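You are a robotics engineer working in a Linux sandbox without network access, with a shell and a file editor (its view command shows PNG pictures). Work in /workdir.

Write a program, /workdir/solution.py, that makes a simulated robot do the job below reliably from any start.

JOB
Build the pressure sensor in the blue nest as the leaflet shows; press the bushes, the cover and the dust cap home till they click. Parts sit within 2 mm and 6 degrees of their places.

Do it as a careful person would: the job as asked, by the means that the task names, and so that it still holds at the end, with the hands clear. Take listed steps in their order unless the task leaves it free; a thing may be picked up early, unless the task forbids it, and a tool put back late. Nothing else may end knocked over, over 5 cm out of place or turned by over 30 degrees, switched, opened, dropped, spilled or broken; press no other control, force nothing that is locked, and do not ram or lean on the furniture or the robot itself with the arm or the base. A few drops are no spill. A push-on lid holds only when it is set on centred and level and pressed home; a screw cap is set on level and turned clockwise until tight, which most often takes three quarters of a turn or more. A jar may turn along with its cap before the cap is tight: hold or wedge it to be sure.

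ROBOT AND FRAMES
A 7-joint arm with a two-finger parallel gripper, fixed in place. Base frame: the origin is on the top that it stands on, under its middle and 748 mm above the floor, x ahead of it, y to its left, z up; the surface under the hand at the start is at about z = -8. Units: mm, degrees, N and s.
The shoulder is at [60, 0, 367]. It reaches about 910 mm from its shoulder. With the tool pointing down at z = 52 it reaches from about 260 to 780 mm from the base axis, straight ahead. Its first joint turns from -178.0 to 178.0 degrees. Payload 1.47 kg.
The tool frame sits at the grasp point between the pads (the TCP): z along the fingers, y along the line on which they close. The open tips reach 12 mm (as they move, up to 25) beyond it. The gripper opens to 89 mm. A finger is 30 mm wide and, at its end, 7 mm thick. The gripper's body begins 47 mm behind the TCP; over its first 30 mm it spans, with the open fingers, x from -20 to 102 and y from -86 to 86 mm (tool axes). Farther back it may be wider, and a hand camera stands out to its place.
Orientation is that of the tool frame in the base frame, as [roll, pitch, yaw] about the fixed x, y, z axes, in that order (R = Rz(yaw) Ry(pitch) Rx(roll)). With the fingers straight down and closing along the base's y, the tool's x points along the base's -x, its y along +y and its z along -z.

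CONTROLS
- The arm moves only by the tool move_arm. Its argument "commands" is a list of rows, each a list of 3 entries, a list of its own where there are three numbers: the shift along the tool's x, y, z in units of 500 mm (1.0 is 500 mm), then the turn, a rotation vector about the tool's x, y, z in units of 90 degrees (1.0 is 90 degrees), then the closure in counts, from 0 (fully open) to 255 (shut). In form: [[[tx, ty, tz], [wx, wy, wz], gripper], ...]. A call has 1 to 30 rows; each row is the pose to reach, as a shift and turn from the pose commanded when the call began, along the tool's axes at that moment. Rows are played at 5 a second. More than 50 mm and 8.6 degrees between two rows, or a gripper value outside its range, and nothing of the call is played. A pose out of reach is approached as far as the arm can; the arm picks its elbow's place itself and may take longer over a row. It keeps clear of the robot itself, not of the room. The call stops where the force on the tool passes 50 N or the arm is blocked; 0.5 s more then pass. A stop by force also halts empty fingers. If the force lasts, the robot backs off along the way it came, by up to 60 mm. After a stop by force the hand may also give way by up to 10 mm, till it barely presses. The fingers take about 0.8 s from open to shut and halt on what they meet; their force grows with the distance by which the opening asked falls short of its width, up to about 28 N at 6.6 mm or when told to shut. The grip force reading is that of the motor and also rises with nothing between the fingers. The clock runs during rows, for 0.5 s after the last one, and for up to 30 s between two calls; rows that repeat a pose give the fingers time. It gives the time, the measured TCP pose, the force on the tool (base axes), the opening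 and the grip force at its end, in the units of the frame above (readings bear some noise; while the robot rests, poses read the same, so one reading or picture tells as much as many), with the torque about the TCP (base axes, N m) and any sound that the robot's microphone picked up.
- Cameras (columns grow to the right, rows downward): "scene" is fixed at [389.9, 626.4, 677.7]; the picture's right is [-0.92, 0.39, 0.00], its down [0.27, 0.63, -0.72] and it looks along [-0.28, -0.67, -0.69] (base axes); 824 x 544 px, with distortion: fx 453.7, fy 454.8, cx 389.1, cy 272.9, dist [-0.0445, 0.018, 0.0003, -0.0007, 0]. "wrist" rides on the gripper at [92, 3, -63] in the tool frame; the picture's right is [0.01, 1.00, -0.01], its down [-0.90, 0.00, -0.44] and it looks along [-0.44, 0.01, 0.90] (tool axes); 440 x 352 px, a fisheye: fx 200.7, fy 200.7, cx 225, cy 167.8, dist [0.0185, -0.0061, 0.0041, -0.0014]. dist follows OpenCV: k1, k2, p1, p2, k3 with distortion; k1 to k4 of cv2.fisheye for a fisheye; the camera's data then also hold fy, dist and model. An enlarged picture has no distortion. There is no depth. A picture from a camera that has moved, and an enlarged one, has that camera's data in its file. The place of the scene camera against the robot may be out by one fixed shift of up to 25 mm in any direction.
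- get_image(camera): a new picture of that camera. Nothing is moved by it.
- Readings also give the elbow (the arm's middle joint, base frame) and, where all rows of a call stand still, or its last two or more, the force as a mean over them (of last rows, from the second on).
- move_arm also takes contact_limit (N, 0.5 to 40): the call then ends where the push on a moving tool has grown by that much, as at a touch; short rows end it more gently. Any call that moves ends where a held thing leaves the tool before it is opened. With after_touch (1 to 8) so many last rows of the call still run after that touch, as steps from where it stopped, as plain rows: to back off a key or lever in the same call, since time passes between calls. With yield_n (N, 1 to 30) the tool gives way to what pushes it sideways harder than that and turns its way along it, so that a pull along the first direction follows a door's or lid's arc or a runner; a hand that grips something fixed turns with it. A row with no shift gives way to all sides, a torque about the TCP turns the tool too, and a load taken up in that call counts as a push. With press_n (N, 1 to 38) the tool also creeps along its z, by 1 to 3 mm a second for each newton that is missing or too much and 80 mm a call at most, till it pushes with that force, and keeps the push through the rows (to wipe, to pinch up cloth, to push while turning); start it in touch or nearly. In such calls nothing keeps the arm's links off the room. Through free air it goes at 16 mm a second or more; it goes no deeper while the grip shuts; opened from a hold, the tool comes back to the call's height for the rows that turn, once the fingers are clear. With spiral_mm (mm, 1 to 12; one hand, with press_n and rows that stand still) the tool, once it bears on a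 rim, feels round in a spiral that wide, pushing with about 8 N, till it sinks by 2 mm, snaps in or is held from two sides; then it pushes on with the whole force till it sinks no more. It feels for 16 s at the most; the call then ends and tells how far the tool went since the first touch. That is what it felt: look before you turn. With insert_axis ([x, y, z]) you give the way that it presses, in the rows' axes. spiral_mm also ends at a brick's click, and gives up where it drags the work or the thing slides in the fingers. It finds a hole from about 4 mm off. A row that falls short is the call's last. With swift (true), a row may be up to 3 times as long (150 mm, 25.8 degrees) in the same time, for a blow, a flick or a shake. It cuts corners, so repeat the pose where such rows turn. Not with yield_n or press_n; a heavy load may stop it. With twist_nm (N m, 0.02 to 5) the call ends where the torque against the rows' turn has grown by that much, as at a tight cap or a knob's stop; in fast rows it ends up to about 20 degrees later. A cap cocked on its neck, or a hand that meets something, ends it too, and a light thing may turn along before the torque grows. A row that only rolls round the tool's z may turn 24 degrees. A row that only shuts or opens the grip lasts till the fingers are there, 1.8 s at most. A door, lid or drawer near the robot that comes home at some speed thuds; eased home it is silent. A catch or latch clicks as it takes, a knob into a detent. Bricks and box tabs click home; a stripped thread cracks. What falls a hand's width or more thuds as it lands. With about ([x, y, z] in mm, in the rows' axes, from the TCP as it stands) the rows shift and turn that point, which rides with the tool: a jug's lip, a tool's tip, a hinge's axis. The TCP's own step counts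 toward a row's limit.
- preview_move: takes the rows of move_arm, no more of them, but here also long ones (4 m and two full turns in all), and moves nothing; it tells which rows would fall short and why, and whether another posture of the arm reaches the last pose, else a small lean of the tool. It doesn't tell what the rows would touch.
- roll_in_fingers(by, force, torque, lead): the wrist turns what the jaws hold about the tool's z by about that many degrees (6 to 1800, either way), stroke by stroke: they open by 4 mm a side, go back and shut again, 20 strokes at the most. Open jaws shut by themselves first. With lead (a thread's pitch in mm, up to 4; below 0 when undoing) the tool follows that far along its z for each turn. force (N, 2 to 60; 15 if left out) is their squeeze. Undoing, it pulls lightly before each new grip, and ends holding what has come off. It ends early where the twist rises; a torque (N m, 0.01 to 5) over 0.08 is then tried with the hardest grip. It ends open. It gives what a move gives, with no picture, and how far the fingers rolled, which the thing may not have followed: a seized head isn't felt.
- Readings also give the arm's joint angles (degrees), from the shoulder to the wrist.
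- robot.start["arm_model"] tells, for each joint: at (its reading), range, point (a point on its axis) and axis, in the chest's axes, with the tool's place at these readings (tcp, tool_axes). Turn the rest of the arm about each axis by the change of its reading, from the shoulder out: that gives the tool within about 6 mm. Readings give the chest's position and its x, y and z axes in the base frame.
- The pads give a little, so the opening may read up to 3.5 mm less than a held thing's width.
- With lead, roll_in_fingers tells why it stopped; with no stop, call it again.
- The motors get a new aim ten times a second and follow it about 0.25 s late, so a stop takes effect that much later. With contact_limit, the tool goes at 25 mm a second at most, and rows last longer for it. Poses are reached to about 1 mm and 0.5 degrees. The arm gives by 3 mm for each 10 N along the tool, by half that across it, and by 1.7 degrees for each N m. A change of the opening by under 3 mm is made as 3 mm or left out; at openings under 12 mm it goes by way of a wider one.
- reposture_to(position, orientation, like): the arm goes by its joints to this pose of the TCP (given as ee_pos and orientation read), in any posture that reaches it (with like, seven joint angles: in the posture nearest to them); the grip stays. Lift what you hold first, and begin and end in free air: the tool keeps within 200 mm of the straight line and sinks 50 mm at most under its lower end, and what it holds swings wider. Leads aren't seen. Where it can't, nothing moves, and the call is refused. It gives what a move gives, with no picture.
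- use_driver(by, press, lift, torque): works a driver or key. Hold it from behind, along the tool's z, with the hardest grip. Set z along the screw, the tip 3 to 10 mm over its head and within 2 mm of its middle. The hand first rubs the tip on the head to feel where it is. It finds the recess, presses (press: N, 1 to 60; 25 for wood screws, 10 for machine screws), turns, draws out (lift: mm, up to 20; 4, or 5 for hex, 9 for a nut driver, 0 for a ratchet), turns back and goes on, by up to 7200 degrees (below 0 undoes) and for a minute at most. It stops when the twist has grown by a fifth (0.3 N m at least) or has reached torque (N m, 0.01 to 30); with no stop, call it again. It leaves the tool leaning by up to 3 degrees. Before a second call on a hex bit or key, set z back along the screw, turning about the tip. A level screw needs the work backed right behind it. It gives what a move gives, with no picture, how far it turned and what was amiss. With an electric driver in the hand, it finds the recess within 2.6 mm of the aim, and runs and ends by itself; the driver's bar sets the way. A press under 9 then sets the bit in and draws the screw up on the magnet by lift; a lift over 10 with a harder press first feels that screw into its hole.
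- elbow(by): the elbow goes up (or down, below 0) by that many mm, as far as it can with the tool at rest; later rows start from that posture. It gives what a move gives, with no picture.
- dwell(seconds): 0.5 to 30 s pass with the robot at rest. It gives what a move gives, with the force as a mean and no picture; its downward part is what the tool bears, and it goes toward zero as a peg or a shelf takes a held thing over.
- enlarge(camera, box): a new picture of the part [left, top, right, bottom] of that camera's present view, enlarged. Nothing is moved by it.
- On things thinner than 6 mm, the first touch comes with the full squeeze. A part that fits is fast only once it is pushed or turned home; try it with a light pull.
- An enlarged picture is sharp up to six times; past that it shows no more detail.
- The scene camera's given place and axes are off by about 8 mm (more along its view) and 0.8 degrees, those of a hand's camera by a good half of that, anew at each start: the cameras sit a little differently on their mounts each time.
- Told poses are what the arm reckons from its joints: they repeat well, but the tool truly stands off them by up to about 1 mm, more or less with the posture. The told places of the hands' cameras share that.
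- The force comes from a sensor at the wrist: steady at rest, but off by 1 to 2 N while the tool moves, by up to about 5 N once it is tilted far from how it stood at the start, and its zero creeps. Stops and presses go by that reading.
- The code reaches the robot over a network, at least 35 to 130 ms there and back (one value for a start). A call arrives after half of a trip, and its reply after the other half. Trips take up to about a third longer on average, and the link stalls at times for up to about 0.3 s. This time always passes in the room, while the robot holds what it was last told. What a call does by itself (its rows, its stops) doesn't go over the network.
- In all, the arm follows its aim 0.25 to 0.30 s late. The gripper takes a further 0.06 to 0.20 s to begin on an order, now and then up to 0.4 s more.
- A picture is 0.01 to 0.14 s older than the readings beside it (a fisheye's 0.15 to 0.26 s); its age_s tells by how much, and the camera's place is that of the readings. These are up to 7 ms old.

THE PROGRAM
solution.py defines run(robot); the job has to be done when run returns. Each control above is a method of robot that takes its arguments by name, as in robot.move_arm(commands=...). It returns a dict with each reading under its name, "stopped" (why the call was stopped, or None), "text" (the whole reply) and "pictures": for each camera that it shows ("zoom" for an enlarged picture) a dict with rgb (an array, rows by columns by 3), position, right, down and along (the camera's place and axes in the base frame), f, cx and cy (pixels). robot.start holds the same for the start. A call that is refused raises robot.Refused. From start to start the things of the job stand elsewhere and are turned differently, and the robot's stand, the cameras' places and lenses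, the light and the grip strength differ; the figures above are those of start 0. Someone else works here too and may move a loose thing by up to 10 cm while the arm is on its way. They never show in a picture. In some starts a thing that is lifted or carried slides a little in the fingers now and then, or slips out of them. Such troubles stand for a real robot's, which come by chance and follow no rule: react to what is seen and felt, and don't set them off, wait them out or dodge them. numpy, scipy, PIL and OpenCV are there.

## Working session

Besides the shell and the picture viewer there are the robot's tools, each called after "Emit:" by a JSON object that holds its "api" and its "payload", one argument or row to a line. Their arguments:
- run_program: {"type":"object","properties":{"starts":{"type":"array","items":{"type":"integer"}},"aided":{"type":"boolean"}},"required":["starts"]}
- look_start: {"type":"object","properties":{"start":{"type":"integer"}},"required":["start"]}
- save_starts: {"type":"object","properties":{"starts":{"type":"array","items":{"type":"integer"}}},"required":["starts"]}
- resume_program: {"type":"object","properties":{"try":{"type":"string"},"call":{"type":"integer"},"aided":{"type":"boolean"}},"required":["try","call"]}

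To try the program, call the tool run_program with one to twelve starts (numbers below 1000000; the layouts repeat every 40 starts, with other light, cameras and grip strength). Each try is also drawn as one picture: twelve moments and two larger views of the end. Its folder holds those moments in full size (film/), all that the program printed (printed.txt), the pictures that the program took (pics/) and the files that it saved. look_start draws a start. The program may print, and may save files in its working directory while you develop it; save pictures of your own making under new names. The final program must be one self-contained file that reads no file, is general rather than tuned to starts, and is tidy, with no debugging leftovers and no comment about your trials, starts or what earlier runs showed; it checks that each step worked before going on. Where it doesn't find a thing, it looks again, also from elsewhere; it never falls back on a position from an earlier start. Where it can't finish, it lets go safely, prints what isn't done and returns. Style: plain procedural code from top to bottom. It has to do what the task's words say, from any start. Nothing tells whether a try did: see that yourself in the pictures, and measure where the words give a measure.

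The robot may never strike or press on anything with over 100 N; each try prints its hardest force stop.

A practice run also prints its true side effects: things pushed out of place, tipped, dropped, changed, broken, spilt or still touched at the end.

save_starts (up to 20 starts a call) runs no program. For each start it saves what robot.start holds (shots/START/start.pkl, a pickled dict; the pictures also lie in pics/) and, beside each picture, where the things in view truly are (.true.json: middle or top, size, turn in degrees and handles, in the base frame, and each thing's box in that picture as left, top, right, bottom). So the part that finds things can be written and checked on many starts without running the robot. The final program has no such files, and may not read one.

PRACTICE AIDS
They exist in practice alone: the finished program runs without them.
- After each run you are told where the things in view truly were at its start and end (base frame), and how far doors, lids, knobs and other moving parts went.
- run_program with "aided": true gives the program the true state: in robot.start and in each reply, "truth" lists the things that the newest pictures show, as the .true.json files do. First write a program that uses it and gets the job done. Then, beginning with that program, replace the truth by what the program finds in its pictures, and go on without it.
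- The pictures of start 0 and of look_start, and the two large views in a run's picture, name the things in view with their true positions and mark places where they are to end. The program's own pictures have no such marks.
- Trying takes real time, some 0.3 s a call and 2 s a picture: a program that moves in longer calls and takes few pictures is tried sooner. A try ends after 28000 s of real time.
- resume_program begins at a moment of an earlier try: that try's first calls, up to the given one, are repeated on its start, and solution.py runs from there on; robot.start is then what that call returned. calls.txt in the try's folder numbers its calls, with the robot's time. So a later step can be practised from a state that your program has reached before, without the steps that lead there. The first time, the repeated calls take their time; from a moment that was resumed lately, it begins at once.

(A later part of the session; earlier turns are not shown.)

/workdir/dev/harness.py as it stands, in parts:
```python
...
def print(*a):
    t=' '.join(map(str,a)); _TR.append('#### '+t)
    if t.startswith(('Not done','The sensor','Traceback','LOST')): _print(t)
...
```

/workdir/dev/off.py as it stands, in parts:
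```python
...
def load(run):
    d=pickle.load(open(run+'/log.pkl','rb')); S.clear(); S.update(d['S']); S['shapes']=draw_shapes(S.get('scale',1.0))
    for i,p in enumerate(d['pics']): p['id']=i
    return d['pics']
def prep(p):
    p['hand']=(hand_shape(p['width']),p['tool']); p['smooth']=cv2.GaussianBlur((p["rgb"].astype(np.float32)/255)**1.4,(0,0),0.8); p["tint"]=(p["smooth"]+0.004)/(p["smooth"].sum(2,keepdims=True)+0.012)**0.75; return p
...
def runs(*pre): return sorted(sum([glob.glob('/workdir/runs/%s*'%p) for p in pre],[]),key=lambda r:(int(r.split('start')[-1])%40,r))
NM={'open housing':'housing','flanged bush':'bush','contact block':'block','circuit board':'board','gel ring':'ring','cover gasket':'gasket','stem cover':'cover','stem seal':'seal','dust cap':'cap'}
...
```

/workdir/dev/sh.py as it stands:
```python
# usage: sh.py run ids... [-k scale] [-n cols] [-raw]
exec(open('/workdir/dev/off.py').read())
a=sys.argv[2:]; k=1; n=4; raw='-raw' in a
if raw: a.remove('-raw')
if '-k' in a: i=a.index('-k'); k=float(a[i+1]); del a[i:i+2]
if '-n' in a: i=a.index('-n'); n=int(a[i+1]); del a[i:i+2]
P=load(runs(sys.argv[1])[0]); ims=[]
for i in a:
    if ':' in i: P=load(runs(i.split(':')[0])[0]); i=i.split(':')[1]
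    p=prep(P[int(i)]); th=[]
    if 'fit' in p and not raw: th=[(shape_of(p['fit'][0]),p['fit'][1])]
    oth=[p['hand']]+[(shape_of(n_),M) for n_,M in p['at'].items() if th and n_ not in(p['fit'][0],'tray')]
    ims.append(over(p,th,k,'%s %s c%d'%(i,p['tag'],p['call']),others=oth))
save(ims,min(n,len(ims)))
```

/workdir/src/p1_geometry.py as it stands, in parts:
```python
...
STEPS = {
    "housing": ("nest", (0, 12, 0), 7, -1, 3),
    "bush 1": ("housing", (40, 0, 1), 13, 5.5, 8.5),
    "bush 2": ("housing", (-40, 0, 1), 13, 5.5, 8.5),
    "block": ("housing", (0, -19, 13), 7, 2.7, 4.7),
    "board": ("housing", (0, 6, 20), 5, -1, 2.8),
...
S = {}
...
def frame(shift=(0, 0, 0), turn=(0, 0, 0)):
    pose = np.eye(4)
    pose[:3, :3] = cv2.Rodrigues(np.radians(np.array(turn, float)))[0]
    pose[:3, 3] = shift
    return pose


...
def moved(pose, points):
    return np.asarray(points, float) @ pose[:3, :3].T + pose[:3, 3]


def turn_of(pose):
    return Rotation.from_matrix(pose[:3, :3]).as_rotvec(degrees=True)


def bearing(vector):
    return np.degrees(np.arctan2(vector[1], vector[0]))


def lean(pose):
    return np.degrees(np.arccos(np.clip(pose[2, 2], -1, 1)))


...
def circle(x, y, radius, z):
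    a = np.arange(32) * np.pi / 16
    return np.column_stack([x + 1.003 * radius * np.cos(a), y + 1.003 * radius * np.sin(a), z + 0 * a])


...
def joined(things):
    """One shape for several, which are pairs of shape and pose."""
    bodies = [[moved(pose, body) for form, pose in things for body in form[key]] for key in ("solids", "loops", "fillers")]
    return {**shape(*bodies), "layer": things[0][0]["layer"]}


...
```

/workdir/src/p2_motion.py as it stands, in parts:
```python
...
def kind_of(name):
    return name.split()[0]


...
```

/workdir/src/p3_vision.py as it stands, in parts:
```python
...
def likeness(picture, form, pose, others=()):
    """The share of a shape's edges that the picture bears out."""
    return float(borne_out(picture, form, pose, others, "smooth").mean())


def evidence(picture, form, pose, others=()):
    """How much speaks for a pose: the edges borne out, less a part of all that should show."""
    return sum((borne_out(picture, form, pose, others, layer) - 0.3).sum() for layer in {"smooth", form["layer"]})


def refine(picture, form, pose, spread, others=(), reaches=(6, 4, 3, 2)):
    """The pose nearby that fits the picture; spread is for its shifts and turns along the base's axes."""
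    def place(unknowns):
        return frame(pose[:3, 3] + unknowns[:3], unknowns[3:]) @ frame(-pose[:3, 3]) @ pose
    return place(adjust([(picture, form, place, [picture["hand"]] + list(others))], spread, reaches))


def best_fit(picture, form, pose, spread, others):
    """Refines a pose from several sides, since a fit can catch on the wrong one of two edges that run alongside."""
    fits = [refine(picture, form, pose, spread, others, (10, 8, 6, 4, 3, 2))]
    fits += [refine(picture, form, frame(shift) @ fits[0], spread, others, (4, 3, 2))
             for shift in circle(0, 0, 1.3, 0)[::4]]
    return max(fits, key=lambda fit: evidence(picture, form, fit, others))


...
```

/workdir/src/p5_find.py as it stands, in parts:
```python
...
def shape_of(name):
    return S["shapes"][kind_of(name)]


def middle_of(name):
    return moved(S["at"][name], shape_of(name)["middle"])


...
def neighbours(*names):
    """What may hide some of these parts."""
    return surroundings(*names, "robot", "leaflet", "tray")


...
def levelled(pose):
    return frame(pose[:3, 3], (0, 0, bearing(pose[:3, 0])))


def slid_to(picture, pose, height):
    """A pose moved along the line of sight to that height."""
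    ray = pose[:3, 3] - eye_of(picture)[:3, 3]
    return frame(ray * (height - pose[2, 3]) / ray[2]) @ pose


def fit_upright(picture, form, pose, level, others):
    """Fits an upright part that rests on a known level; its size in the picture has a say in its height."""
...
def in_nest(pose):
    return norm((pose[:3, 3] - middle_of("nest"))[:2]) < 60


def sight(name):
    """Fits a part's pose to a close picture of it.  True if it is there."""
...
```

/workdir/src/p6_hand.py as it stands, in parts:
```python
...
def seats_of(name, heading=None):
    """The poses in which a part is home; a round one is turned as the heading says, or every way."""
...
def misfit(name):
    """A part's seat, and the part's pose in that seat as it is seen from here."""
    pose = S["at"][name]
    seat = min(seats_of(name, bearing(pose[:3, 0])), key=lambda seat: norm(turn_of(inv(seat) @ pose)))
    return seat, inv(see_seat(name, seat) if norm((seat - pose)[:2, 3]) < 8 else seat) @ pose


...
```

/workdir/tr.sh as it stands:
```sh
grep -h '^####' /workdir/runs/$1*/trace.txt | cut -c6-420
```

```bash
cd /workdir && cat mk.sh dev/harness.py dev/off.py dev/ed.py dev/sum.py rs.sh st.sh; cat dev/d2.py; ls dev runs | tail -60
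```

```text
cd /workdir; cat src/p*.py $1 dev/harness.py > solution.py; python3 -m py_compile solution.py


# ======== development harness
import pickle as _pk, time as _tm, traceback as _tb
_LOG=[]; np.set_printoptions(suppress=True,linewidth=220)
_snap=snap
def snap(point=None,radius=0.0):
    import sys
    p=_snap(point,radius)
    q={k:v for k,v in p.items() if k not in('smooth','hand','tint')}
    q.update(tag=sys._getframe(1).f_code.co_name,point=point,radius=radius,tool=S['tool'],width=S['width'],truth=_W.truth,mount=S['mount'],at=dict(S['at']),table=S['table'],scale=S.get('scale'),held=S['held'],grasp=S.get('grasp'),call=_W.n)
    p['id']=len(_LOG); _LOG.append(q); return p
class _W:
    truth=None; n=0
    def __init__(s,r): s.r=r; s.start=r.start; s.Refused=r.Refused
    def __getattr__(s,k):
        def f(**kw):
            try: o=getattr(s.r,k)(**kw)
            except s.r.Refused as e: print('   REFUSED',k,str(e)[:200],np.round(kw.get('position',0)),np.round(kw.get('like',0))); raise
            _W.n+=1
            if 'truth' in o: _W.truth=o['truth']
            if k in('move_arm','reposture_to'):
                _TR.append('%d %s %s %s %s F%s w%s g%s j%s %s %s %s'%(_W.n,o['t'],k[:3],o['ee_pos'],o['orientation'],o['ft_force'],o['gripper_width'],o['gripper_force'],[round(j) for j in o['joint angles']],{a:b for a,b in kw.items() if a not in('commands','position','like','orientation')} or '',(o['stopped'] or '')[:110],o.get('heard') or ''))
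                if o.get('heard') or (o['stopped'] and 'as much as was asked' not in o['stopped']): print('   !',_W.n,o['ee_pos'],o['stopped'],o.get('heard'))
            return o
        return f
_TR=[]
_print=print
def print(*a):
    t=' '.join(map(str,a)); _TR.append('#### '+t)
    if t.startswith(('Not done','The sensor','Traceback','LOST')): _print(t)
_run=run
def run(robot):
    t=_tm.time(); c=_tm.process_time()
    try: _run(_W(robot))
    except Exception: print(_tb.format_exc())
    finally:
        _pk.dump(dict(pics=_LOG,S={k:v for k,v in S.items() if k not in('robot','shapes')}),open('log.pkl','wb'))
        open('trace.txt','w').write('\n'.join(_TR))
        _print('real %.0f cpu %.0f'%(_tm.time()-t,_tm.process_time()-c))
_NM={'open housing':'housing','flanged bush':'bush','contact block':'block','circuit board':'board','gel ring':'ring','cover gasket':'gasket','stem cover':'cover','stem seal':'seal','dust cap':'cap'}
def mark(p,name,pose): _LOG[p['id']]['fit']=(name,pose)
def report(name,pictures,shares):
    M=S['at'][name]; s=''
    for p in pictures: mark(p,name,M)
    ts=[t for t in _W.truth or [] if _NM.get(t['name'])==kind_of(name)]
    if ts:
        t=min(ts,key=lambda t:norm(t['centre']-M[:3,3])); s='err %s tilt %s'%((middle_of(name)-t['centre']).round(1),t.get('tilt'))
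    print('  see',[p['id'] for p in pictures],np.round(shares,2),'lean %.1f'%lean(M),s)
_assemble=assemble
def assemble(name):
    _pk.dump({k:v for k,v in S.items() if k not in('robot','shapes')},open('ck_%s.pkl'%name.replace(' ',''),'wb')); print('== STEP',name,'call',_W.n)
    return _assemble(name)
def restore(robot,run,name):
    S.update(_pk.load(open('/workdir/runs/%s/ck_%s.pkl'%(run,name.replace(' ','')),'rb'))); S.update(robot=robot,shapes=draw_shapes(S['scale']))
import glob,pickle,sys,time
exec(''.join(open(f).read() for f in sorted(glob.glob('/workdir/src/p*.py'))))
np.set_printoptions(suppress=True,precision=2,linewidth=200)
def load(run):
    d=pickle.load(open(run+'/log.pkl','rb')); S.clear(); S.update(d['S']); S['shapes']=draw_shapes(S.get('scale',1.0))
    for i,p in enumerate(d['pics']): p['id']=i
    return d['pics']
def prep(p):
    p['hand']=(hand_shape(p['width']),p['tool']); p['smooth']=cv2.GaussianBlur((p["rgb"].astype(np.float32)/255)**1.4,(0,0),0.8); p["tint"]=(p["smooth"]+0.004)/(p["smooth"].sum(2,keepdims=True)+0.012)**0.75; return p
def over(p,things,k=1,text='',gam=.8,others=None):
    im=cv2.resize((255*(p['rgb']/255)**gam).astype(np.uint8),None,fx=k,fy=k,interpolation=cv2.INTER_CUBIC if k>=1 else cv2.INTER_AREA)
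    for n,(f,M) in enumerate(things):
        _,u,_=outline(p,f,M,[t for j,t in enumerate(things) if j!=n] if others is None else others,3/k)
        u=((u+.5)*k-.5).round().astype(int); im[u[:,1],u[:,0]]=(255,0,255)
    cv2.putText(im,text,(3,13),0,.42,(255,0,0),1); return im
def save(ims,n,name='s'):
    h=max(i.shape[0] for i in ims); w=max(i.shape[1] for i in ims)
    ims=[np.pad(i,((0,h-i.shape[0]),(0,w-i.shape[1]),(0,0))) for i in ims]
    while len(ims)%n: ims.append(ims[0]*0)
    cv2.imwrite(f'/workdir/view/{name}.png',np.vstack([np.hstack(ims[i:i+n]) for i in range(0,len(ims),n)])[...,::-1])
def runs(*pre): return sorted(sum([glob.glob('/workdir/runs/%s*'%p) for p in pre],[]),key=lambda r:(int(r.split('start')[-1])%40,r))
NM={'open housing':'housing','flanged bush':'bush','contact block':'block','circuit board':'board','gel ring':'ring','cover gasket':'gasket','stem cover':'cover','stem seal':'seal','dust cap':'cap'}
def true_pose(t):
    M=frame(t['centre'][:2]+[t['foot_top_z'][0]],(0,0,t['yaw']))
    return M@frame((0,13*S['scale'],0)) if t['name']=='open housing' else M
import glob
def sub(a,b):
    fs=[f for f in sorted(glob.glob('/workdir/src/p*.py')) if a in open(f).read()]
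    assert len(fs)==1,(a,fs)
    s=open(fs[0]).read(); assert s.count(a)==1,(a,s.count(a)); open(fs[0],'w').write(s.replace(a,b))
def redef(name,text):
    import re
    for f in sorted(glob.glob('/workdir/src/p*.py')):
        s=open(f).read(); m=re.search(r'^def %s\(.*?(?=\n\n\n)'%name,s,re.S|re.M)
        if m:
            t=text.strip('\n')
            open(f,'w').write(s[:m.start()]+t+s[m.end()+(0 if t else 3):]); return
    raise KeyError(name)
# per-run anomalies
exec(open('/workdir/dev/off.py').read())
import re
for r in runs(*sys.argv[1:]):
    T=open(r+'/trace.txt').read(); out=[]
    parts=re.split(r'#### == STEP ',T)
    if 'REFUSED' in parts[0]: out.append('survey refused%d'%parts[0].count('REFUSED'))
    m=re.search(r'FOUND (\[.*\])',parts[0])
    if not m or m.group(1)!='[]': out.append('unfound '+(m.group(1) if m else '?'))
    m=re.findall(r'TRAY (\S+)',parts[0])
    if not m or float(m[-1])<.55: out.append('tray %s'%m)
    m=re.findall(r'TOUCH (\S+)',parts[0])
    if len(m)!=1 or abs(float(m[0]))>1.2: out.append('touch %s'%m)
    for s in parts[1:]:
        name=s.split(' call')[0]; o=[]
        mis=[np.array(x.split(),float) for x in re.findall(r'misfit \[(.*?)\]',s)]
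        for key,lim in (('at grip',1),('  down',1),('spiral \\[',0),('LOST',0),('REFUSED',0),('passed its limit',0),('  ease',2 if name=='seal' else 1),('blocked',0),('short',0),('thud',0)):
            n=len(re.findall(r'^#### .*'+key,s,re.M))
            if n>lim: o.append(key.strip(' \\[')+str(n))
        if kind_of(name) in CLICKING and 'snap' not in s: o.append('NOCLICK')
        if mis and (mis[-1][0]>1.0 or abs(mis[-1][1])>1.0 or mis[-1][2]>2.5): o.append('end%s'%mis[-1])
        F=[float(x) for x in re.findall(r'####   press .*, (\S+)\] ',s)]
        if F and max(F)>36: o.append('F%.0f'%max(F))
        lo=[float(x) for x in re.findall(r'####   (?:held|seat) .* (\S+)$',s,re.M)]
        if lo and min(lo)<.5: o.append('like%.2f'%min(lo))
        if o: out.append(name+':'+','.join(o))
    P=load(r); last={}
    for p in P:
        for t in p['truth'] or []:
            if t['name'] in NM: last[NM[t['name']]]=(t,[h for h in p['truth'] if h['name']=='open housing'])
    tr=''
    for n,(t,h) in last.items():
        if n in('block','board','ring','gasket','seal') and h:
            H=frame(h[0]['centre'],(0,0,h[0]['yaw']))@frame(-shape_of('housing')['middle'])
            seat={'ring':(0,6,21.6),'seal':(0,0,42.6)}.get(n,STEPS[n][1])
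            e=moved(inv(H),t['centre'])-np.multiply(seat,S['scale'])-shape_of(n)['middle']
            if norm(e)>1.1 or t['tilt']%180>2 and t['tilt']<178: tr+=' %s%s/%s'%(n,e.round(1),t['tilt'])
    print(r[14:],'L%d'%(int(r.split('start')[1])%40),'OK' if 'is built' in T else 'FAIL',' | '.join(out),'TRUE'+tr if tr else '')
# rs.sh RUN from to [extra]
cd /workdir; (echo "RES=('$1','$2','$3')"; cat dev/res.py $4) > /tmp/res.py; sh mk.sh /tmp/res.py; grep "== STEP $2" runs/$1/trace.txt
# st.sh RUN step
sh /workdir/tr.sh $1 | awk -v s="== STEP $2 " 'index($0,"== STEP")==1{p=index($0,s)==1} p' | grep -v "^   rec" | awk '/^  press/{n++; if(n>1&&n%4)next} !/^  press/{n=0} {print}' | cut -c1-130
# sight on logged close-ups
exec(open('/workdir/dev/off.py').read())
def report(*a): pass
for r in runs(*sys.argv[1:]):
    P=load(r)
    for p in P:
        if p['tag']!='close_up' or 'fit' not in p: continue
        prep(p); S.update(held=p['held'],tool=p['tool'],width=p['width'],mount=p['mount'],at=dict(p['at']))
        name,old=p['fit']; snap=lambda *a:p
        ok=sight(name); M=S['at'][name]
        ts=[t for t in p['truth'] or [] if NM.get(t['name'])==kind_of(name)]
        e=min([middle_of(name)-t['centre'] for t in ts],key=norm) if ts else np.zeros(3)
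        if norm((M-old)[:3,3])>0.4 or norm(e)>1.6 or not ok: print(r[-3:],p['id'],name,ok,(M-old)[:3,3].round(1),'err',e.round(1),round(lean(M),1))
014_start47
014_start48
014_start49
014_start50
014_start51
014_start52
015_start40
015_start49
016_start40
017_start49
017_start50
018_start40
018_start49
019_start49
020_start49
021_start49
022_start49
023_start49
024_start49
025_start49
026_start49
027_start49
028_start80
028_start81
028_start82
028_start83
028_start84
028_start85
029_start83
029_start84
029_start85
029_start86
029_start87
029_start88
029_start89
029_start90
030_start84
031_start84
032_start100
032_start105
032_start106
032_start112
032_start86
032_start99
033_start99
034_start99
035_start100
036_start100
037_start100
038_start100
039_start100
040_start86
041_start91
041_start92
041_start93
041_start94
041_start95
041_start96
041_start97
041_start98
```

```bash
cd /workdir && sh st.sh 041_start93 gasket; sh st.sh 041_start95 gasket; sh st.sh 041_start92 gasket
```

```text
== STEP gasket call 286
  see [75] 0.98 lean 0.0 err [-0.2 -0.1 -0.5] tilt 0
gasket misfit [282.1 -12.2  30.9] t 397.8
  see [76] 0.98 lean 0.0 err [-0.2 -0.2 -0.5] tilt 0
  at grip [0.3, 0.1, 1.1] 0.42 slant 0
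  grip 3.4 3.1 [-0.   0.3 -0.1]
  held 77 [-0.03  0.46  0.22  0.09  0.1   0.05] 0.87
  held 78 [-0.11 -0.06  0.08 -0.03 -0.06 -0.03] 0.89
  seat 79 [-1.21  0.79 -0.1 ] 0.14 0.73
  down (0, 0) [ 0.02 -0.01 -9.26] [-0.1  0.1 -0.1] [0.1, 0.1, 0.3]
  see [80] 0.93 lean 4.6 err [ 0.  -0.4  0.6] tilt 5
  seat 81 [-0.88  0.19  0.33] 0.08 0.77
gasket misfit [0.5 5.9 4.6] t 430.0
  seat 82 [-1.12 -0.09  0.19] 0.18 0.76
  press 6.41 [-0.1  0. ] [0.6, 0.9, 3.0] False 42.0
  press 3.71 [-0.4  0.3] [-0.1, 0.6, 12.3] False 42.7
   ! 329 [356.3, 249.2, 50.9] stopped in row 7: the held thing left the tool; the commanded pose is now the measured one None
  ease 2.81 [-0.4 -0.1] [-1.9, 0.4, 1.7] 39.5
  see [83] 0.68 lean 1.9 err [-0.4 -0.2  0.2] tilt 2
  seat 84 [-0.26  0.51  0.05] 0.07 0.79
gasket misfit [0.3 1.5 1.9] t 458.7
  seat 85 [-0.45 -0.17 -0.06] 0.2 0.77
  press 1.95 [0.2 0.3] [0.6, 1.5, 3.1] False 42.3
  press -0.35 [0.3 0.3] [-0.9, -0.1, 14.9] False 42.7
   ! 347 [356.0, 250.3, 49.4] stopped in row 6: the held thing left the tool; the commanded pose is now the measured one None
  ease 1.05 [0.6 0.8] [0.2, 0.1, 0.2] 41.6
  see [86] 0.71 lean 11.5 err [1.9 0.1 4.8] tilt 1
  seat 87 [-0.48  0.64  0.2 ] 0.08 0.78
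gasket misfit [ 2.9  5.1 11.6] t 485.7
  see [88] 0.82 lean 0.7 err [-0.1 -0.5  0.3] tilt 1
  at grip [0.2, -0.3, -0.2] 6.24 slant 20
  see [90] 0.73 lean 0.6 err [-0.  -0.3  0.6] tilt 1
  seat 91 [-0.55  0.63  0.06] 0.13 0.73
gasket misfit [0.8 0.8 0.7] t 505.1
== STEP gasket call 265
  see [73] 0.98 lean 0.0 err [ 0.6 -0.2  1.1] tilt 0
gasket misfit [351. -12.  30.] t 371.3
  see [74] 0.98 lean 0.0 err [0.6 0.1 1.1] tilt 0
  at grip [-0.2, 0.2, 1.5] 0.22 slant 0
  grip 3.4 3.2 [ 0.2  0.1 -0.2]
  held 75 [ 0.15 -0.46 -0.36 -0.65 -0.16  0.47] 0.89
  held 76 [ 0.11 -0.2  -0.2  -0.09  0.12 -0.18] 0.92
  seat 77 [-0.81  0.01 -0.11] 0.17 0.76
  down (0, 0) [-0.02 -0.08 -9.24] [-0.   0.2 -0.1] [-0.1, -0.2, 0.5]
  see [78] 0.92 lean 2.3 err [ 0.8 -0.1  0.3] tilt 2
  seat 79 [-0.28  0.26  0.4 ] 0.13 0.78
gasket misfit [0.2 6.5 2.3] t 404.5
  seat 80 [-0.68 -0.76  0.17] 0.17 0.75
  press 5.4 [-0.   0.3] [0.2, -0.3, 3.9] False 42.0
  press 0.5 [-0.3 -0.2] [-0.3, 0.1, 6.1] False 42.0
   ! 308 [275.9, -301.5, 46.8] stopped in row 7: the held thing left the tool; the commanded pose is now the measured one None
  ease 1.3 [-0.5 -0.1] [0.1, -0.1, 0.0] 43.2
  see [81] 0.88 lean 7.1 err [ 1.7 -0.2  0.5] tilt 0
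  seat 82 [-0.58  0.27  0.25] 0.09 0.77
gasket misfit [1.2 0.5 7.4] t 433.1
  seat 83 [ 0.38 -0.06 -0.06] 0.04 0.76
  press -0.43 [ 0.  -0.2] [0.1, 0.0, 4.6] False 41.2
  press -1.13 [0.2 0. ] [-0.8, 1.4, 18.2] False 42.8
   ! 326 [276.3, -302.1, 46.2] stopped in row 7: the held thing left the tool; the commanded pose is now the measured one None
  ease 0.47 [0.2 0. ] [0.1, 0.1, 0.4] 41.2
  see [84] 0.93 lean 3.1 err [ 1.   0.1 -0.4] tilt 0
  seat 85 [-0.26  0.13  0.27] 0.12 0.76
gasket misfit [ 0.2 -0.3  3.3] t 460.4
== STEP gasket call 262
  see [70] 0.98 lean 0.0 err [-0.2 -0.2 -0.1] tilt 0
gasket misfit [373.9 -12.7  19.4] t 364.6
  see [71] 0.97 lean 0.0 err [-0.7 -0.9  0. ] tilt 0
  at grip [-0.2, -0.3, 1.6] 0.34 slant 0
  grip 3.5 3.6 [ 0.3  0.  -0.2]
  held 72 [ 0.32 -0.61 -0.31 -0.25  0.2   0.28] 0.88
  held 73 [ 0.12 -0.07 -0.22 -0.06  0.   -0.07] 0.9
  seat 74 [-1.92 -0.54  0.  ] -0.07 0.78
  down (0, 0) [-0.28 -0.01 -9.57] [-0.   0.2 -0.2] [0.2, 0.3, 0.1]
  see [75] 0.76 lean 2.0 err [-0.4  0.5  1. ] tilt 2
  seat 76 [-0.67  0.4   0.09] 0.01 0.69
gasket misfit [0.3 7.3 2.1] t 398.6
  seat 77 [-1.63 -0.85 -0.07] 0.01 0.7
  press 6.39 [ 0.  -0.1] [0.2, -0.4, 3.7] False 43.9
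  press 3.19 [ 0.  -0.3] [-0.1, -0.3, 10.7] False 43.9
  press 1.99 [-0.2  0.1] [-2.1, -0.5, 27.4] False 46.8
   ! 309 [301.4, 277.2, 51.8] stopped in row 12: the held thing left the tool; the commanded pose is now the measured one None
  ease 3.69 [ 0.1 -0.4] [0.1, -0.4, 0.4] 43.7
  see [78] 0.94 lean 0.7 err [-0.4 -0.2  1. ] tilt 1
  seat 79 [-1.3  -0.45  0.26] 0.07 0.67
gasket misfit [0.3 3.3 0.7] t 433.6
  seat 80 [-0.12  0.8  -0.03] 0.09 0.68
  press 2.83 [ 0.1 -0.5] [0.6, 0.9, 3.7] False 43.7
  press -0.77 [ 0.3 -0.2] [0.2, -0.2, 11.7] False 43.2
   ! 328 [301.8, 278.3, 48.8] stopped in row 6: the held thing left the tool; the commanded pose is now the measured one None
  ease 0.73 [ 0.6 -0.3] [-0.2, 0.2, 0.3] 42.5
  see [81] 0.81 lean 0.2 err [ 0.6 -0.7  0.9] tilt 0
  seat 82 [-1.42 -0.15  0.3 ] 0.05 0.69
gasket misfit [0.3 0.2 0.2] t 462.7
```

```bash
cd /workdir && cat > dev/d6.py <<'EOF'
# in-nest close-ups: free fit vs. home fit
exec(open('/workdir/dev/off.py').read())
def report(*a): pass
kinds=sys.argv[1].split(',')
for r in runs(*sys.argv[2:]):
    P=load(r)
    for p in P:
        if p['tag']!='close_up' or 'fit' not in p: continue
        name,old=p['fit']
        if kind_of(name) not in kinds: continue
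        S.update(held=p['held'],tool=p['tool'],width=p['width'],mount=p['mount'],at=dict(p['at']))
        if not in_nest(S['at'][name]): continue
        prep(p); snap=lambda *a:p
        before=S['at'][name]
        ok=sight(name); M=S['at'][name]; form=shape_of(name); others=neighbours(name)
        seat=min(seats_of(name, bearing(M[:3, 0])), key=lambda seat: norm(turn_of(inv(seat) @ M)))
        H=fit_upright(p,form,seat,seat[2,3],others)
        ts=[t for t in p['truth'] or [] if NM.get(t['name'])==kind_of(name)]
        if not ts: continue
        t=min(ts,key=lambda t:norm(middle_of(name)-t['centre']))
        hs=[h for h in p['truth'] if h['name']=='open housing']
        th=t['centre'][2]-moved(seat,form['middle'])[2]
        if hs: th-=hs[0]['centre'][2]-middle_of('housing')[2]
        print(r[-11:],p['id'],name,'true h %.1f tilt %s'%(th,t['tilt']),'| free h %.1f lean %.1f like %.2f ev %.0f'%((M-seat)[2,3],lean(M),likeness(p,form,M,others),evidence(p,form,M,others)),'| home xy %.1f h %.1f like %.2f ev %.0f'%(norm((H-seat)[:2,3]),(H-seat)[2,3],likeness(p,form,H,others),evidence(p,form,H,others)))
EOF
python3 dev/d6.py gasket 041 032 029
```

```text
029_start83 94 gasket true h 6.2 tilt 5 | free h 5.8 lean 4.6 like 0.90 ev 473 | home xy 2.3 h -0.3 like 0.41 ev 65
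029_start83 97 gasket true h 0.2 tilt 0 | free h -0.2 lean 2.1 like 0.81 ev 314 | home xy 0.5 h -0.3 like 0.65 ev 305
029_start84 79 gasket true h 7.3 tilt 1 | free h 5.8 lean 0.4 like 0.95 ev 442 | home xy 1.2 h -0.4 like 0.35 ev 14
029_start84 82 gasket true h 0.3 tilt 0 | free h -0.8 lean 1.1 like 0.89 ev 291 | home xy 1.0 h -0.4 like 0.75 ev 299
029_start85 79 gasket true h 6.6 tilt 3 | free h 6.4 lean 2.8 like 0.87 ev 499 | home xy 1.7 h -0.3 like 0.59 ev 148
029_start85 82 gasket true h 0.6 tilt 3 | free h 1.4 lean 2.4 like 0.67 ev 410 | home xy 0.6 h 0.4 like 0.55 ev 185
029_start85 85 gasket true h -0.4 tilt 0 | free h -0.3 lean 0.9 like 0.81 ev 383 | home xy 1.3 h -0.1 like 0.77 ev 374
029_start87 76 gasket true h 7.4 tilt 3 | free h 7.1 lean 2.5 like 0.89 ev 508 | home xy 0.7 h -0.3 like 0.43 ev 69
029_start87 79 gasket true h 0.4 tilt 0 | free h -0.5 lean 1.5 like 0.80 ev 353 | home xy 0.9 h 0.3 like 0.67 ev 375
029_start87 82 gasket true h 0.4 tilt 0 | free h -0.6 lean 1.8 like 0.88 ev 347 | home xy 1.0 h 0.2 like 0.60 ev 349
029_start87 85 gasket true h 0.4 tilt 0 | free h -0.3 lean 1.5 like 0.80 ev 364 | home xy 1.2 h 0.3 like 0.63 ev 362
029_start89 75 gasket true h 5.9 tilt 5 | free h 5.3 lean 5.2 like 0.92 ev 437 | home xy 3.9 h 3.8 like 0.52 ev 165
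029_start89 78 gasket true h 0.9 tilt 1 | free h 0.1 lean 1.2 like 0.71 ev 314 | home xy 1.1 h 0.4 like 0.70 ev 324
029_start90 74 gasket true h 7.3 tilt 2 | free h 8.0 lean 1.6 like 0.86 ev 529 | home xy 3.5 h 3.2 like 0.73 ev 264
029_start90 77 gasket true h -0.7 tilt 0 | free h 0.2 lean 1.4 like 0.67 ev 334 | home xy 0.4 h -0.3 like 0.69 ev 287
041_start91 85 gasket true h 6.2 tilt 5 | free h 6.0 lean 4.6 like 0.88 ev 415 | home xy 0.8 h -0.4 like 0.55 ev 116
041_start91 88 gasket true h 0.2 tilt 0 | free h 0.7 lean 0.9 like 0.78 ev 384 | home xy 0.4 h 0.2 like 0.87 ev 344
041_start92 75 gasket true h 6.6 tilt 2 | free h 7.4 lean 2.0 like 0.76 ev 501 | home xy 2.1 h 0.1 like 0.68 ev 179
041_start92 78 gasket true h 2.6 tilt 1 | free h 3.4 lean 0.7 like 0.94 ev 343 | home xy 1.4 h 0.0 like 0.46 ev 99
041_start92 81 gasket true h -0.4 tilt 0 | free h 0.3 lean 0.2 like 0.81 ev 299 | home xy 1.5 h 0.2 like 0.81 ev 301
041_start93 80 gasket true h 4.8 tilt 5 | free h 5.8 lean 4.6 like 0.93 ev 477 | home xy 3.5 h 3.5 like 0.66 ev 234
041_start93 83 gasket true h 0.8 tilt 2 | free h 1.5 lean 1.9 like 0.68 ev 384 | home xy 0.7 h 0.1 like 0.85 ev 356
041_start93 86 gasket true h -0.2 tilt 1 | free h 5.1 lean 11.5 like 0.71 ev 243 | home xy 0.7 h -0.3 like 0.69 ev 328
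041_start93 88 gasket true h -0.2 tilt 1 | free h 0.5 lean 0.7 like 0.83 ev 300 | home xy 0.9 h 0.1 like 0.73 ev 272
041_start93 90 gasket true h -0.2 tilt 1 | free h 0.9 lean 0.6 like 0.73 ev 329 | home xy 0.7 h -0.3 like 0.70 ev 325
041_start94 74 gasket true h 4.8 tilt 5 | free h 5.2 lean 5.2 like 0.89 ev 432 | home xy 1.6 h 0.3 like 0.65 ev 197
041_start94 77 gasket true h -0.2 tilt 0 | free h 0.2 lean 0.4 like 0.84 ev 368 | home xy 1.0 h -0.0 like 0.82 ev 362
041_start95 78 gasket true h 6.8 tilt 2 | free h 6.2 lean 2.3 like 0.92 ev 500 | home xy 0.9 h -0.4 like 0.53 ev 189
041_start95 81 gasket true h 0.8 tilt 0 | free h 0.4 lean 7.1 like 0.88 ev 299 | home xy 0.8 h 0.0 like 0.85 ev 323
041_start95 84 gasket true h 0.8 tilt 0 | free h -0.5 lean 3.1 like 0.93 ev 369 | home xy 0.4 h -0.0 like 0.76 ev 389
041_start96 79 gasket true h 6.3 tilt 3 | free h 7.0 lean 2.5 like 0.84 ev 471 | home xy 0.4 h -0.4 like 0.34 ev 34
041_start96 82 gasket true h 0.3 tilt 0 | free h 0.6 lean 0.6 like 0.76 ev 360 | home xy 1.2 h -0.4 like 0.60 ev 143
041_start97 76 gasket true h 7.7 tilt 0 | free h 6.9 lean 0.8 like 0.87 ev 507 | home xy 1.1 h 0.0 like 0.61 ev 174
041_start97 79 gasket true h -0.3 tilt 0 | free h -0.5 lean 1.6 like 0.80 ev 280 | home xy 1.1 h 0.3 like 0.67 ev 244
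041_start98 85 gasket true h 6.8 tilt 1 | free h 6.9 lean 1.0 like 0.91 ev 546 | home xy 1.2 h 0.1 like 0.63 ev 112
041_start98 88 gasket true h -0.2 tilt 0 | free h -0.3 lean 1.5 like 0.82 ev 186 | home xy 0.3 h -0.3 like 0.50 ev 308
032_start99 95 gasket true h 5.4 tilt 4 | free h 5.8 lean 4.4 like 0.95 ev 525 | home xy 2.4 h 0.4 like 0.48 ev 90
032_start99 98 gasket true h -0.6 tilt 0 | free h 1.4 lean 1.3 like 0.79 ev 382 | home xy 1.2 h -0.2 like 0.80 ev 349
32_start100 81 gasket true h 7.4 tilt 3 | free h 6.9 lean 2.6 like 0.80 ev 505 | home xy 1.7 h 0.4 like 0.55 ev 125
32_start100 84 gasket true h 0.4 tilt 0 | free h 0.3 lean 0.6 like 0.82 ev 427 | home xy 0.5 h 0.0 like 0.81 ev 404
32_start105 92 gasket true h 7.7 tilt 2 | free h 6.9 lean 1.6 like 0.95 ev 626 | home xy 1.0 h -0.3 like 0.65 ev 233
32_start105 95 gasket true h -0.3 tilt 0 | free h -0.3 lean 2.7 like 0.87 ev 320 | home xy 1.1 h -0.2 like 0.95 ev 401
32_start105 98 gasket true h -0.3 tilt 0 | free h 0.2 lean 2.8 like 0.93 ev 337 | home xy 0.9 h -0.1 like 0.94 ev 401
32_start106 80 gasket true h 6.2 tilt 5 | free h 6.2 lean 5.1 like 0.94 ev 503 | home xy 1.3 h -0.4 like 0.55 ev 130
32_start106 83 gasket true h 0.2 tilt 0 | free h -0.1 lean 2.1 like 0.93 ev 389 | home xy 1.2 h 0.3 like 0.91 ev 365
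32_start112 81 gasket true h 8.5 tilt 1 | free h 7.8 lean 0.8 like 0.89 ev 552 | home xy 1.1 h 0.2 like 0.58 ev 184
32_start112 84 gasket true h 0.5 tilt 0 | free h 9.9 lean 3.2 like 0.64 ev 361 | home xy 0.7 h -0.2 like 0.70 ev 327
32_start112 86 gasket true h 0.5 tilt 0 | free h 8.4 lean 0.6 like 0.65 ev 331 | home xy 0.8 h 0.0 like 0.88 ev 315
32_start112 88 gasket true h 0.5 tilt 0 | free h 9.0 lean 3.1 like 0.68 ev 335 | home xy 0.4 h 0.1 like 0.65 ev 346
32_start112 90 gasket true h 0.5 tilt 0 | free h 0.4 lean 1.0 like 0.87 ev 321 | home xy 1.0 h 0.1 like 0.86 ev 332
32_start112 92 gasket true h 0.5 tilt 0 | free h -1.7 lean 0.3 like 0.90 ev 317 | home xy 0.4 h -0.4 like 0.68 ev 233
32_start112 95 gasket true h 0.5 tilt 0 | free h -1.5 lean 0.2 like 0.81 ev 296 | home xy 0.4 h -0.4 like 0.72 ev 280
32_start112 98 gasket true h 0.5 tilt 0 | free h -0.8 lean 1.1 like 0.75 ev 345 | home xy 0.8 h -0.2 like 0.70 ev 339
```

```bash
cd /workdir && cat > dev/d7.py <<'EOF'
# see_seat: present fit against wider multi-start
exec(open('/workdir/dev/off.py').read())
for r in runs(*sys.argv[1:]):
    P=load(r); order=list(STEPS); n=0
    T=open(r+'/trace.txt').read()
    import re
    step={}
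    for part in re.split(r'#### == STEP ',T)[1:]:
        for i in re.findall(r'####   seat (\d+)',part): step[int(i)]=part.split(' call')[0]
    for p in P:
        if p['tag']!='see_seat': continue
        name=step[p['id']]; prep(p)
        S.update(held=p['held'],tool=p['tool'],width=p['width'],mount=p['mount'],at=dict(p['at']),grasp=p['grasp'],done=order[:order.index(name)])
        names = S["done"] if STEPS[name][0] in ("housing", "board") else STEPS[name][:1]
        pose = S["at"][names[0]]
        form = joined([(shape_of(other), inv(pose) @ S["at"][other]) for other in names])
        others = neighbours(*names) + [(shape_of(name), S["tool"] @ S["grasp"])] * bool(S["held"])
        sp=(1, 1, 1, 0.01, 0.01, 1); p0=levelled(pose)
        a=best_fit(p,form,p0,sp,others)
        b=[refine(p,form,frame(s)@p0,sp,others,(6,4,3,2)) for s in np.vstack([[0,0,0],circle(0,0,1.3,0)[::4],circle(0,0,2.6,0)[::4]])]
        eb=[evidence(p,form,x,others) for x in b]; B=b[int(np.argmax(eb))]; ea=evidence(p,form,a,others)
        d=slid_to(p,B,pose[2,3])-slid_to(p,a,pose[2,3]); n+=1
        if norm(d[:2,3])>.3: print(r[-11:],p['id'],name,p['held'],'ev %.0f -> %.0f'%(ea,max(eb)),'moved',d[:2,3].round(1),'a',(slid_to(p,a,pose[2,3])-p0)[:2,3].round(1),np.round(eb),flush=True)
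    print(r,n)
EOF
(time python3 dev/d7.py 041_start91 041_start92 041_start93 041_start94 > /tmp/a.txt) 2>&1 | grep real & python3 dev/d7.py 041_start95 041_start96 041_start97 041_start98 > /tmp/b.txt; wait; cat /tmp/a.txt /tmp/b.txt
```

```text
real	2m43.394s
/workdir/runs/041_start91 28
041_start92 44 bush 2 bush 2 ev 200 -> 302 moved [-1.5 -0. ] a [ 0.1 -0.5] [200. 176.  21.  34.  24. 301. 301. 129. 176. 106. -12.  -0.  -8. 302.  50.  66.  15.]
041_start92 48 bush 2 None ev 159 -> 311 moved [ 0.1 -2.3] a [-0.5  1.1] [149. 103. 102. 161. 154. 144. 310. 311. 170.  98.  35. 131. -17.  -1.  50. 311. 104.]
/workdir/runs/041_start92 30
/workdir/runs/041_start93 31
041_start94 83 cover cover ev 223 -> 213 moved [0.4 0.2] a [ 0.1 -0.2] [212. 211. 213. 213. 212.  95.  84. 176. 212.  70. 105. 121.  84.  91.  76. 108.  40.]
/workdir/runs/041_start94 28
/workdir/runs/041_start95 30
/workdir/runs/041_start96 28
041_start97 34 bush 1 bush 1 ev 33 -> 35 moved [-1.1 -1. ] a [ 0.9 -0.1] [ 35.  13.   9. -12.  23.  11.  28.  32.  24. -12. -11. -27. -29.  -3.  26.  -1.  21.]
041_start97 97 seal None ev 91 -> 93 moved [ 0.2 -0.4] a [-1.1 -1. ] [91. 45. 16. 16. 28. 89. 90. 90. 45.  1. -9.  8.  1. 88. 91. 93.  8.]
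/workdir/runs/041_start97 29
/workdir/runs/041_start98 28
```

```bash
cd /workdir && python3 dev/sh.py 041_start97 32 33 34 35 36 -k 1.3 -n 3; sh st.sh 041_start97 "bush 1"
```

```text
== STEP bush 1 call 81
  see [30] 0.91 lean 0.0 err [ 1.3 -0.6  0.6] tilt 0
bush 1 misfit [265.6 -12.5   0. ] t 114.8
  see [31] 0.9 lean 0.0 err [ 1.2 -0.4  0.8] tilt 0
  at grip [0.5, -0.1, 0.0] 0.47 slant 10
  grip 15.5 15.1 [ 0.3  0.4 -0.4]
  held 32 [ 0.65  1.24 -0.44  1.33  0.47  0.47] 0.82
  held 33 [-0.03  0.08 -0.12  0.09  0.01 -0.14] 0.87
  seat 34 [-2.34 -0.1   2.8 ] -1.71 0.56
  down (0, 0) [ 1.32 -0.12 -7.22] [ 0.2  0.2 -0.3] [0.9, -0.4, 1.0]
  see [35] 0.96 lean 0.4 err [1.  0.3 0.3] tilt 0
  seat 36 [-0.07  0.33  0.07] -0.2 0.74
bush 1 misfit [0.2 1.3 0.5] t 151.3
  press 1.21 [-0.5  0.1] [0.9, 0.5, 3.7] False 0.0
  press 0.91 [0. 0.] [-0.5, -0.4, 14.8] False 0.0
   ! 119 [479.8, 225.0, 45.4] None snap
  press -0.09 [-0.3 -0.4] [-2.5, -1.5, 19.5] True 0.0
  ease 2.01 [ 0.2 -0.3] [0.6, -0.1, 0.3] 0.0
  see [37] 0.96 lean 0.6 err [1.  0.2 1.3] tilt 0
  seat 38 [-0.25  0.69  0.08] 0.0 0.75
bush 1 misfit [0.2 0.2 0.6] t 171.9
```

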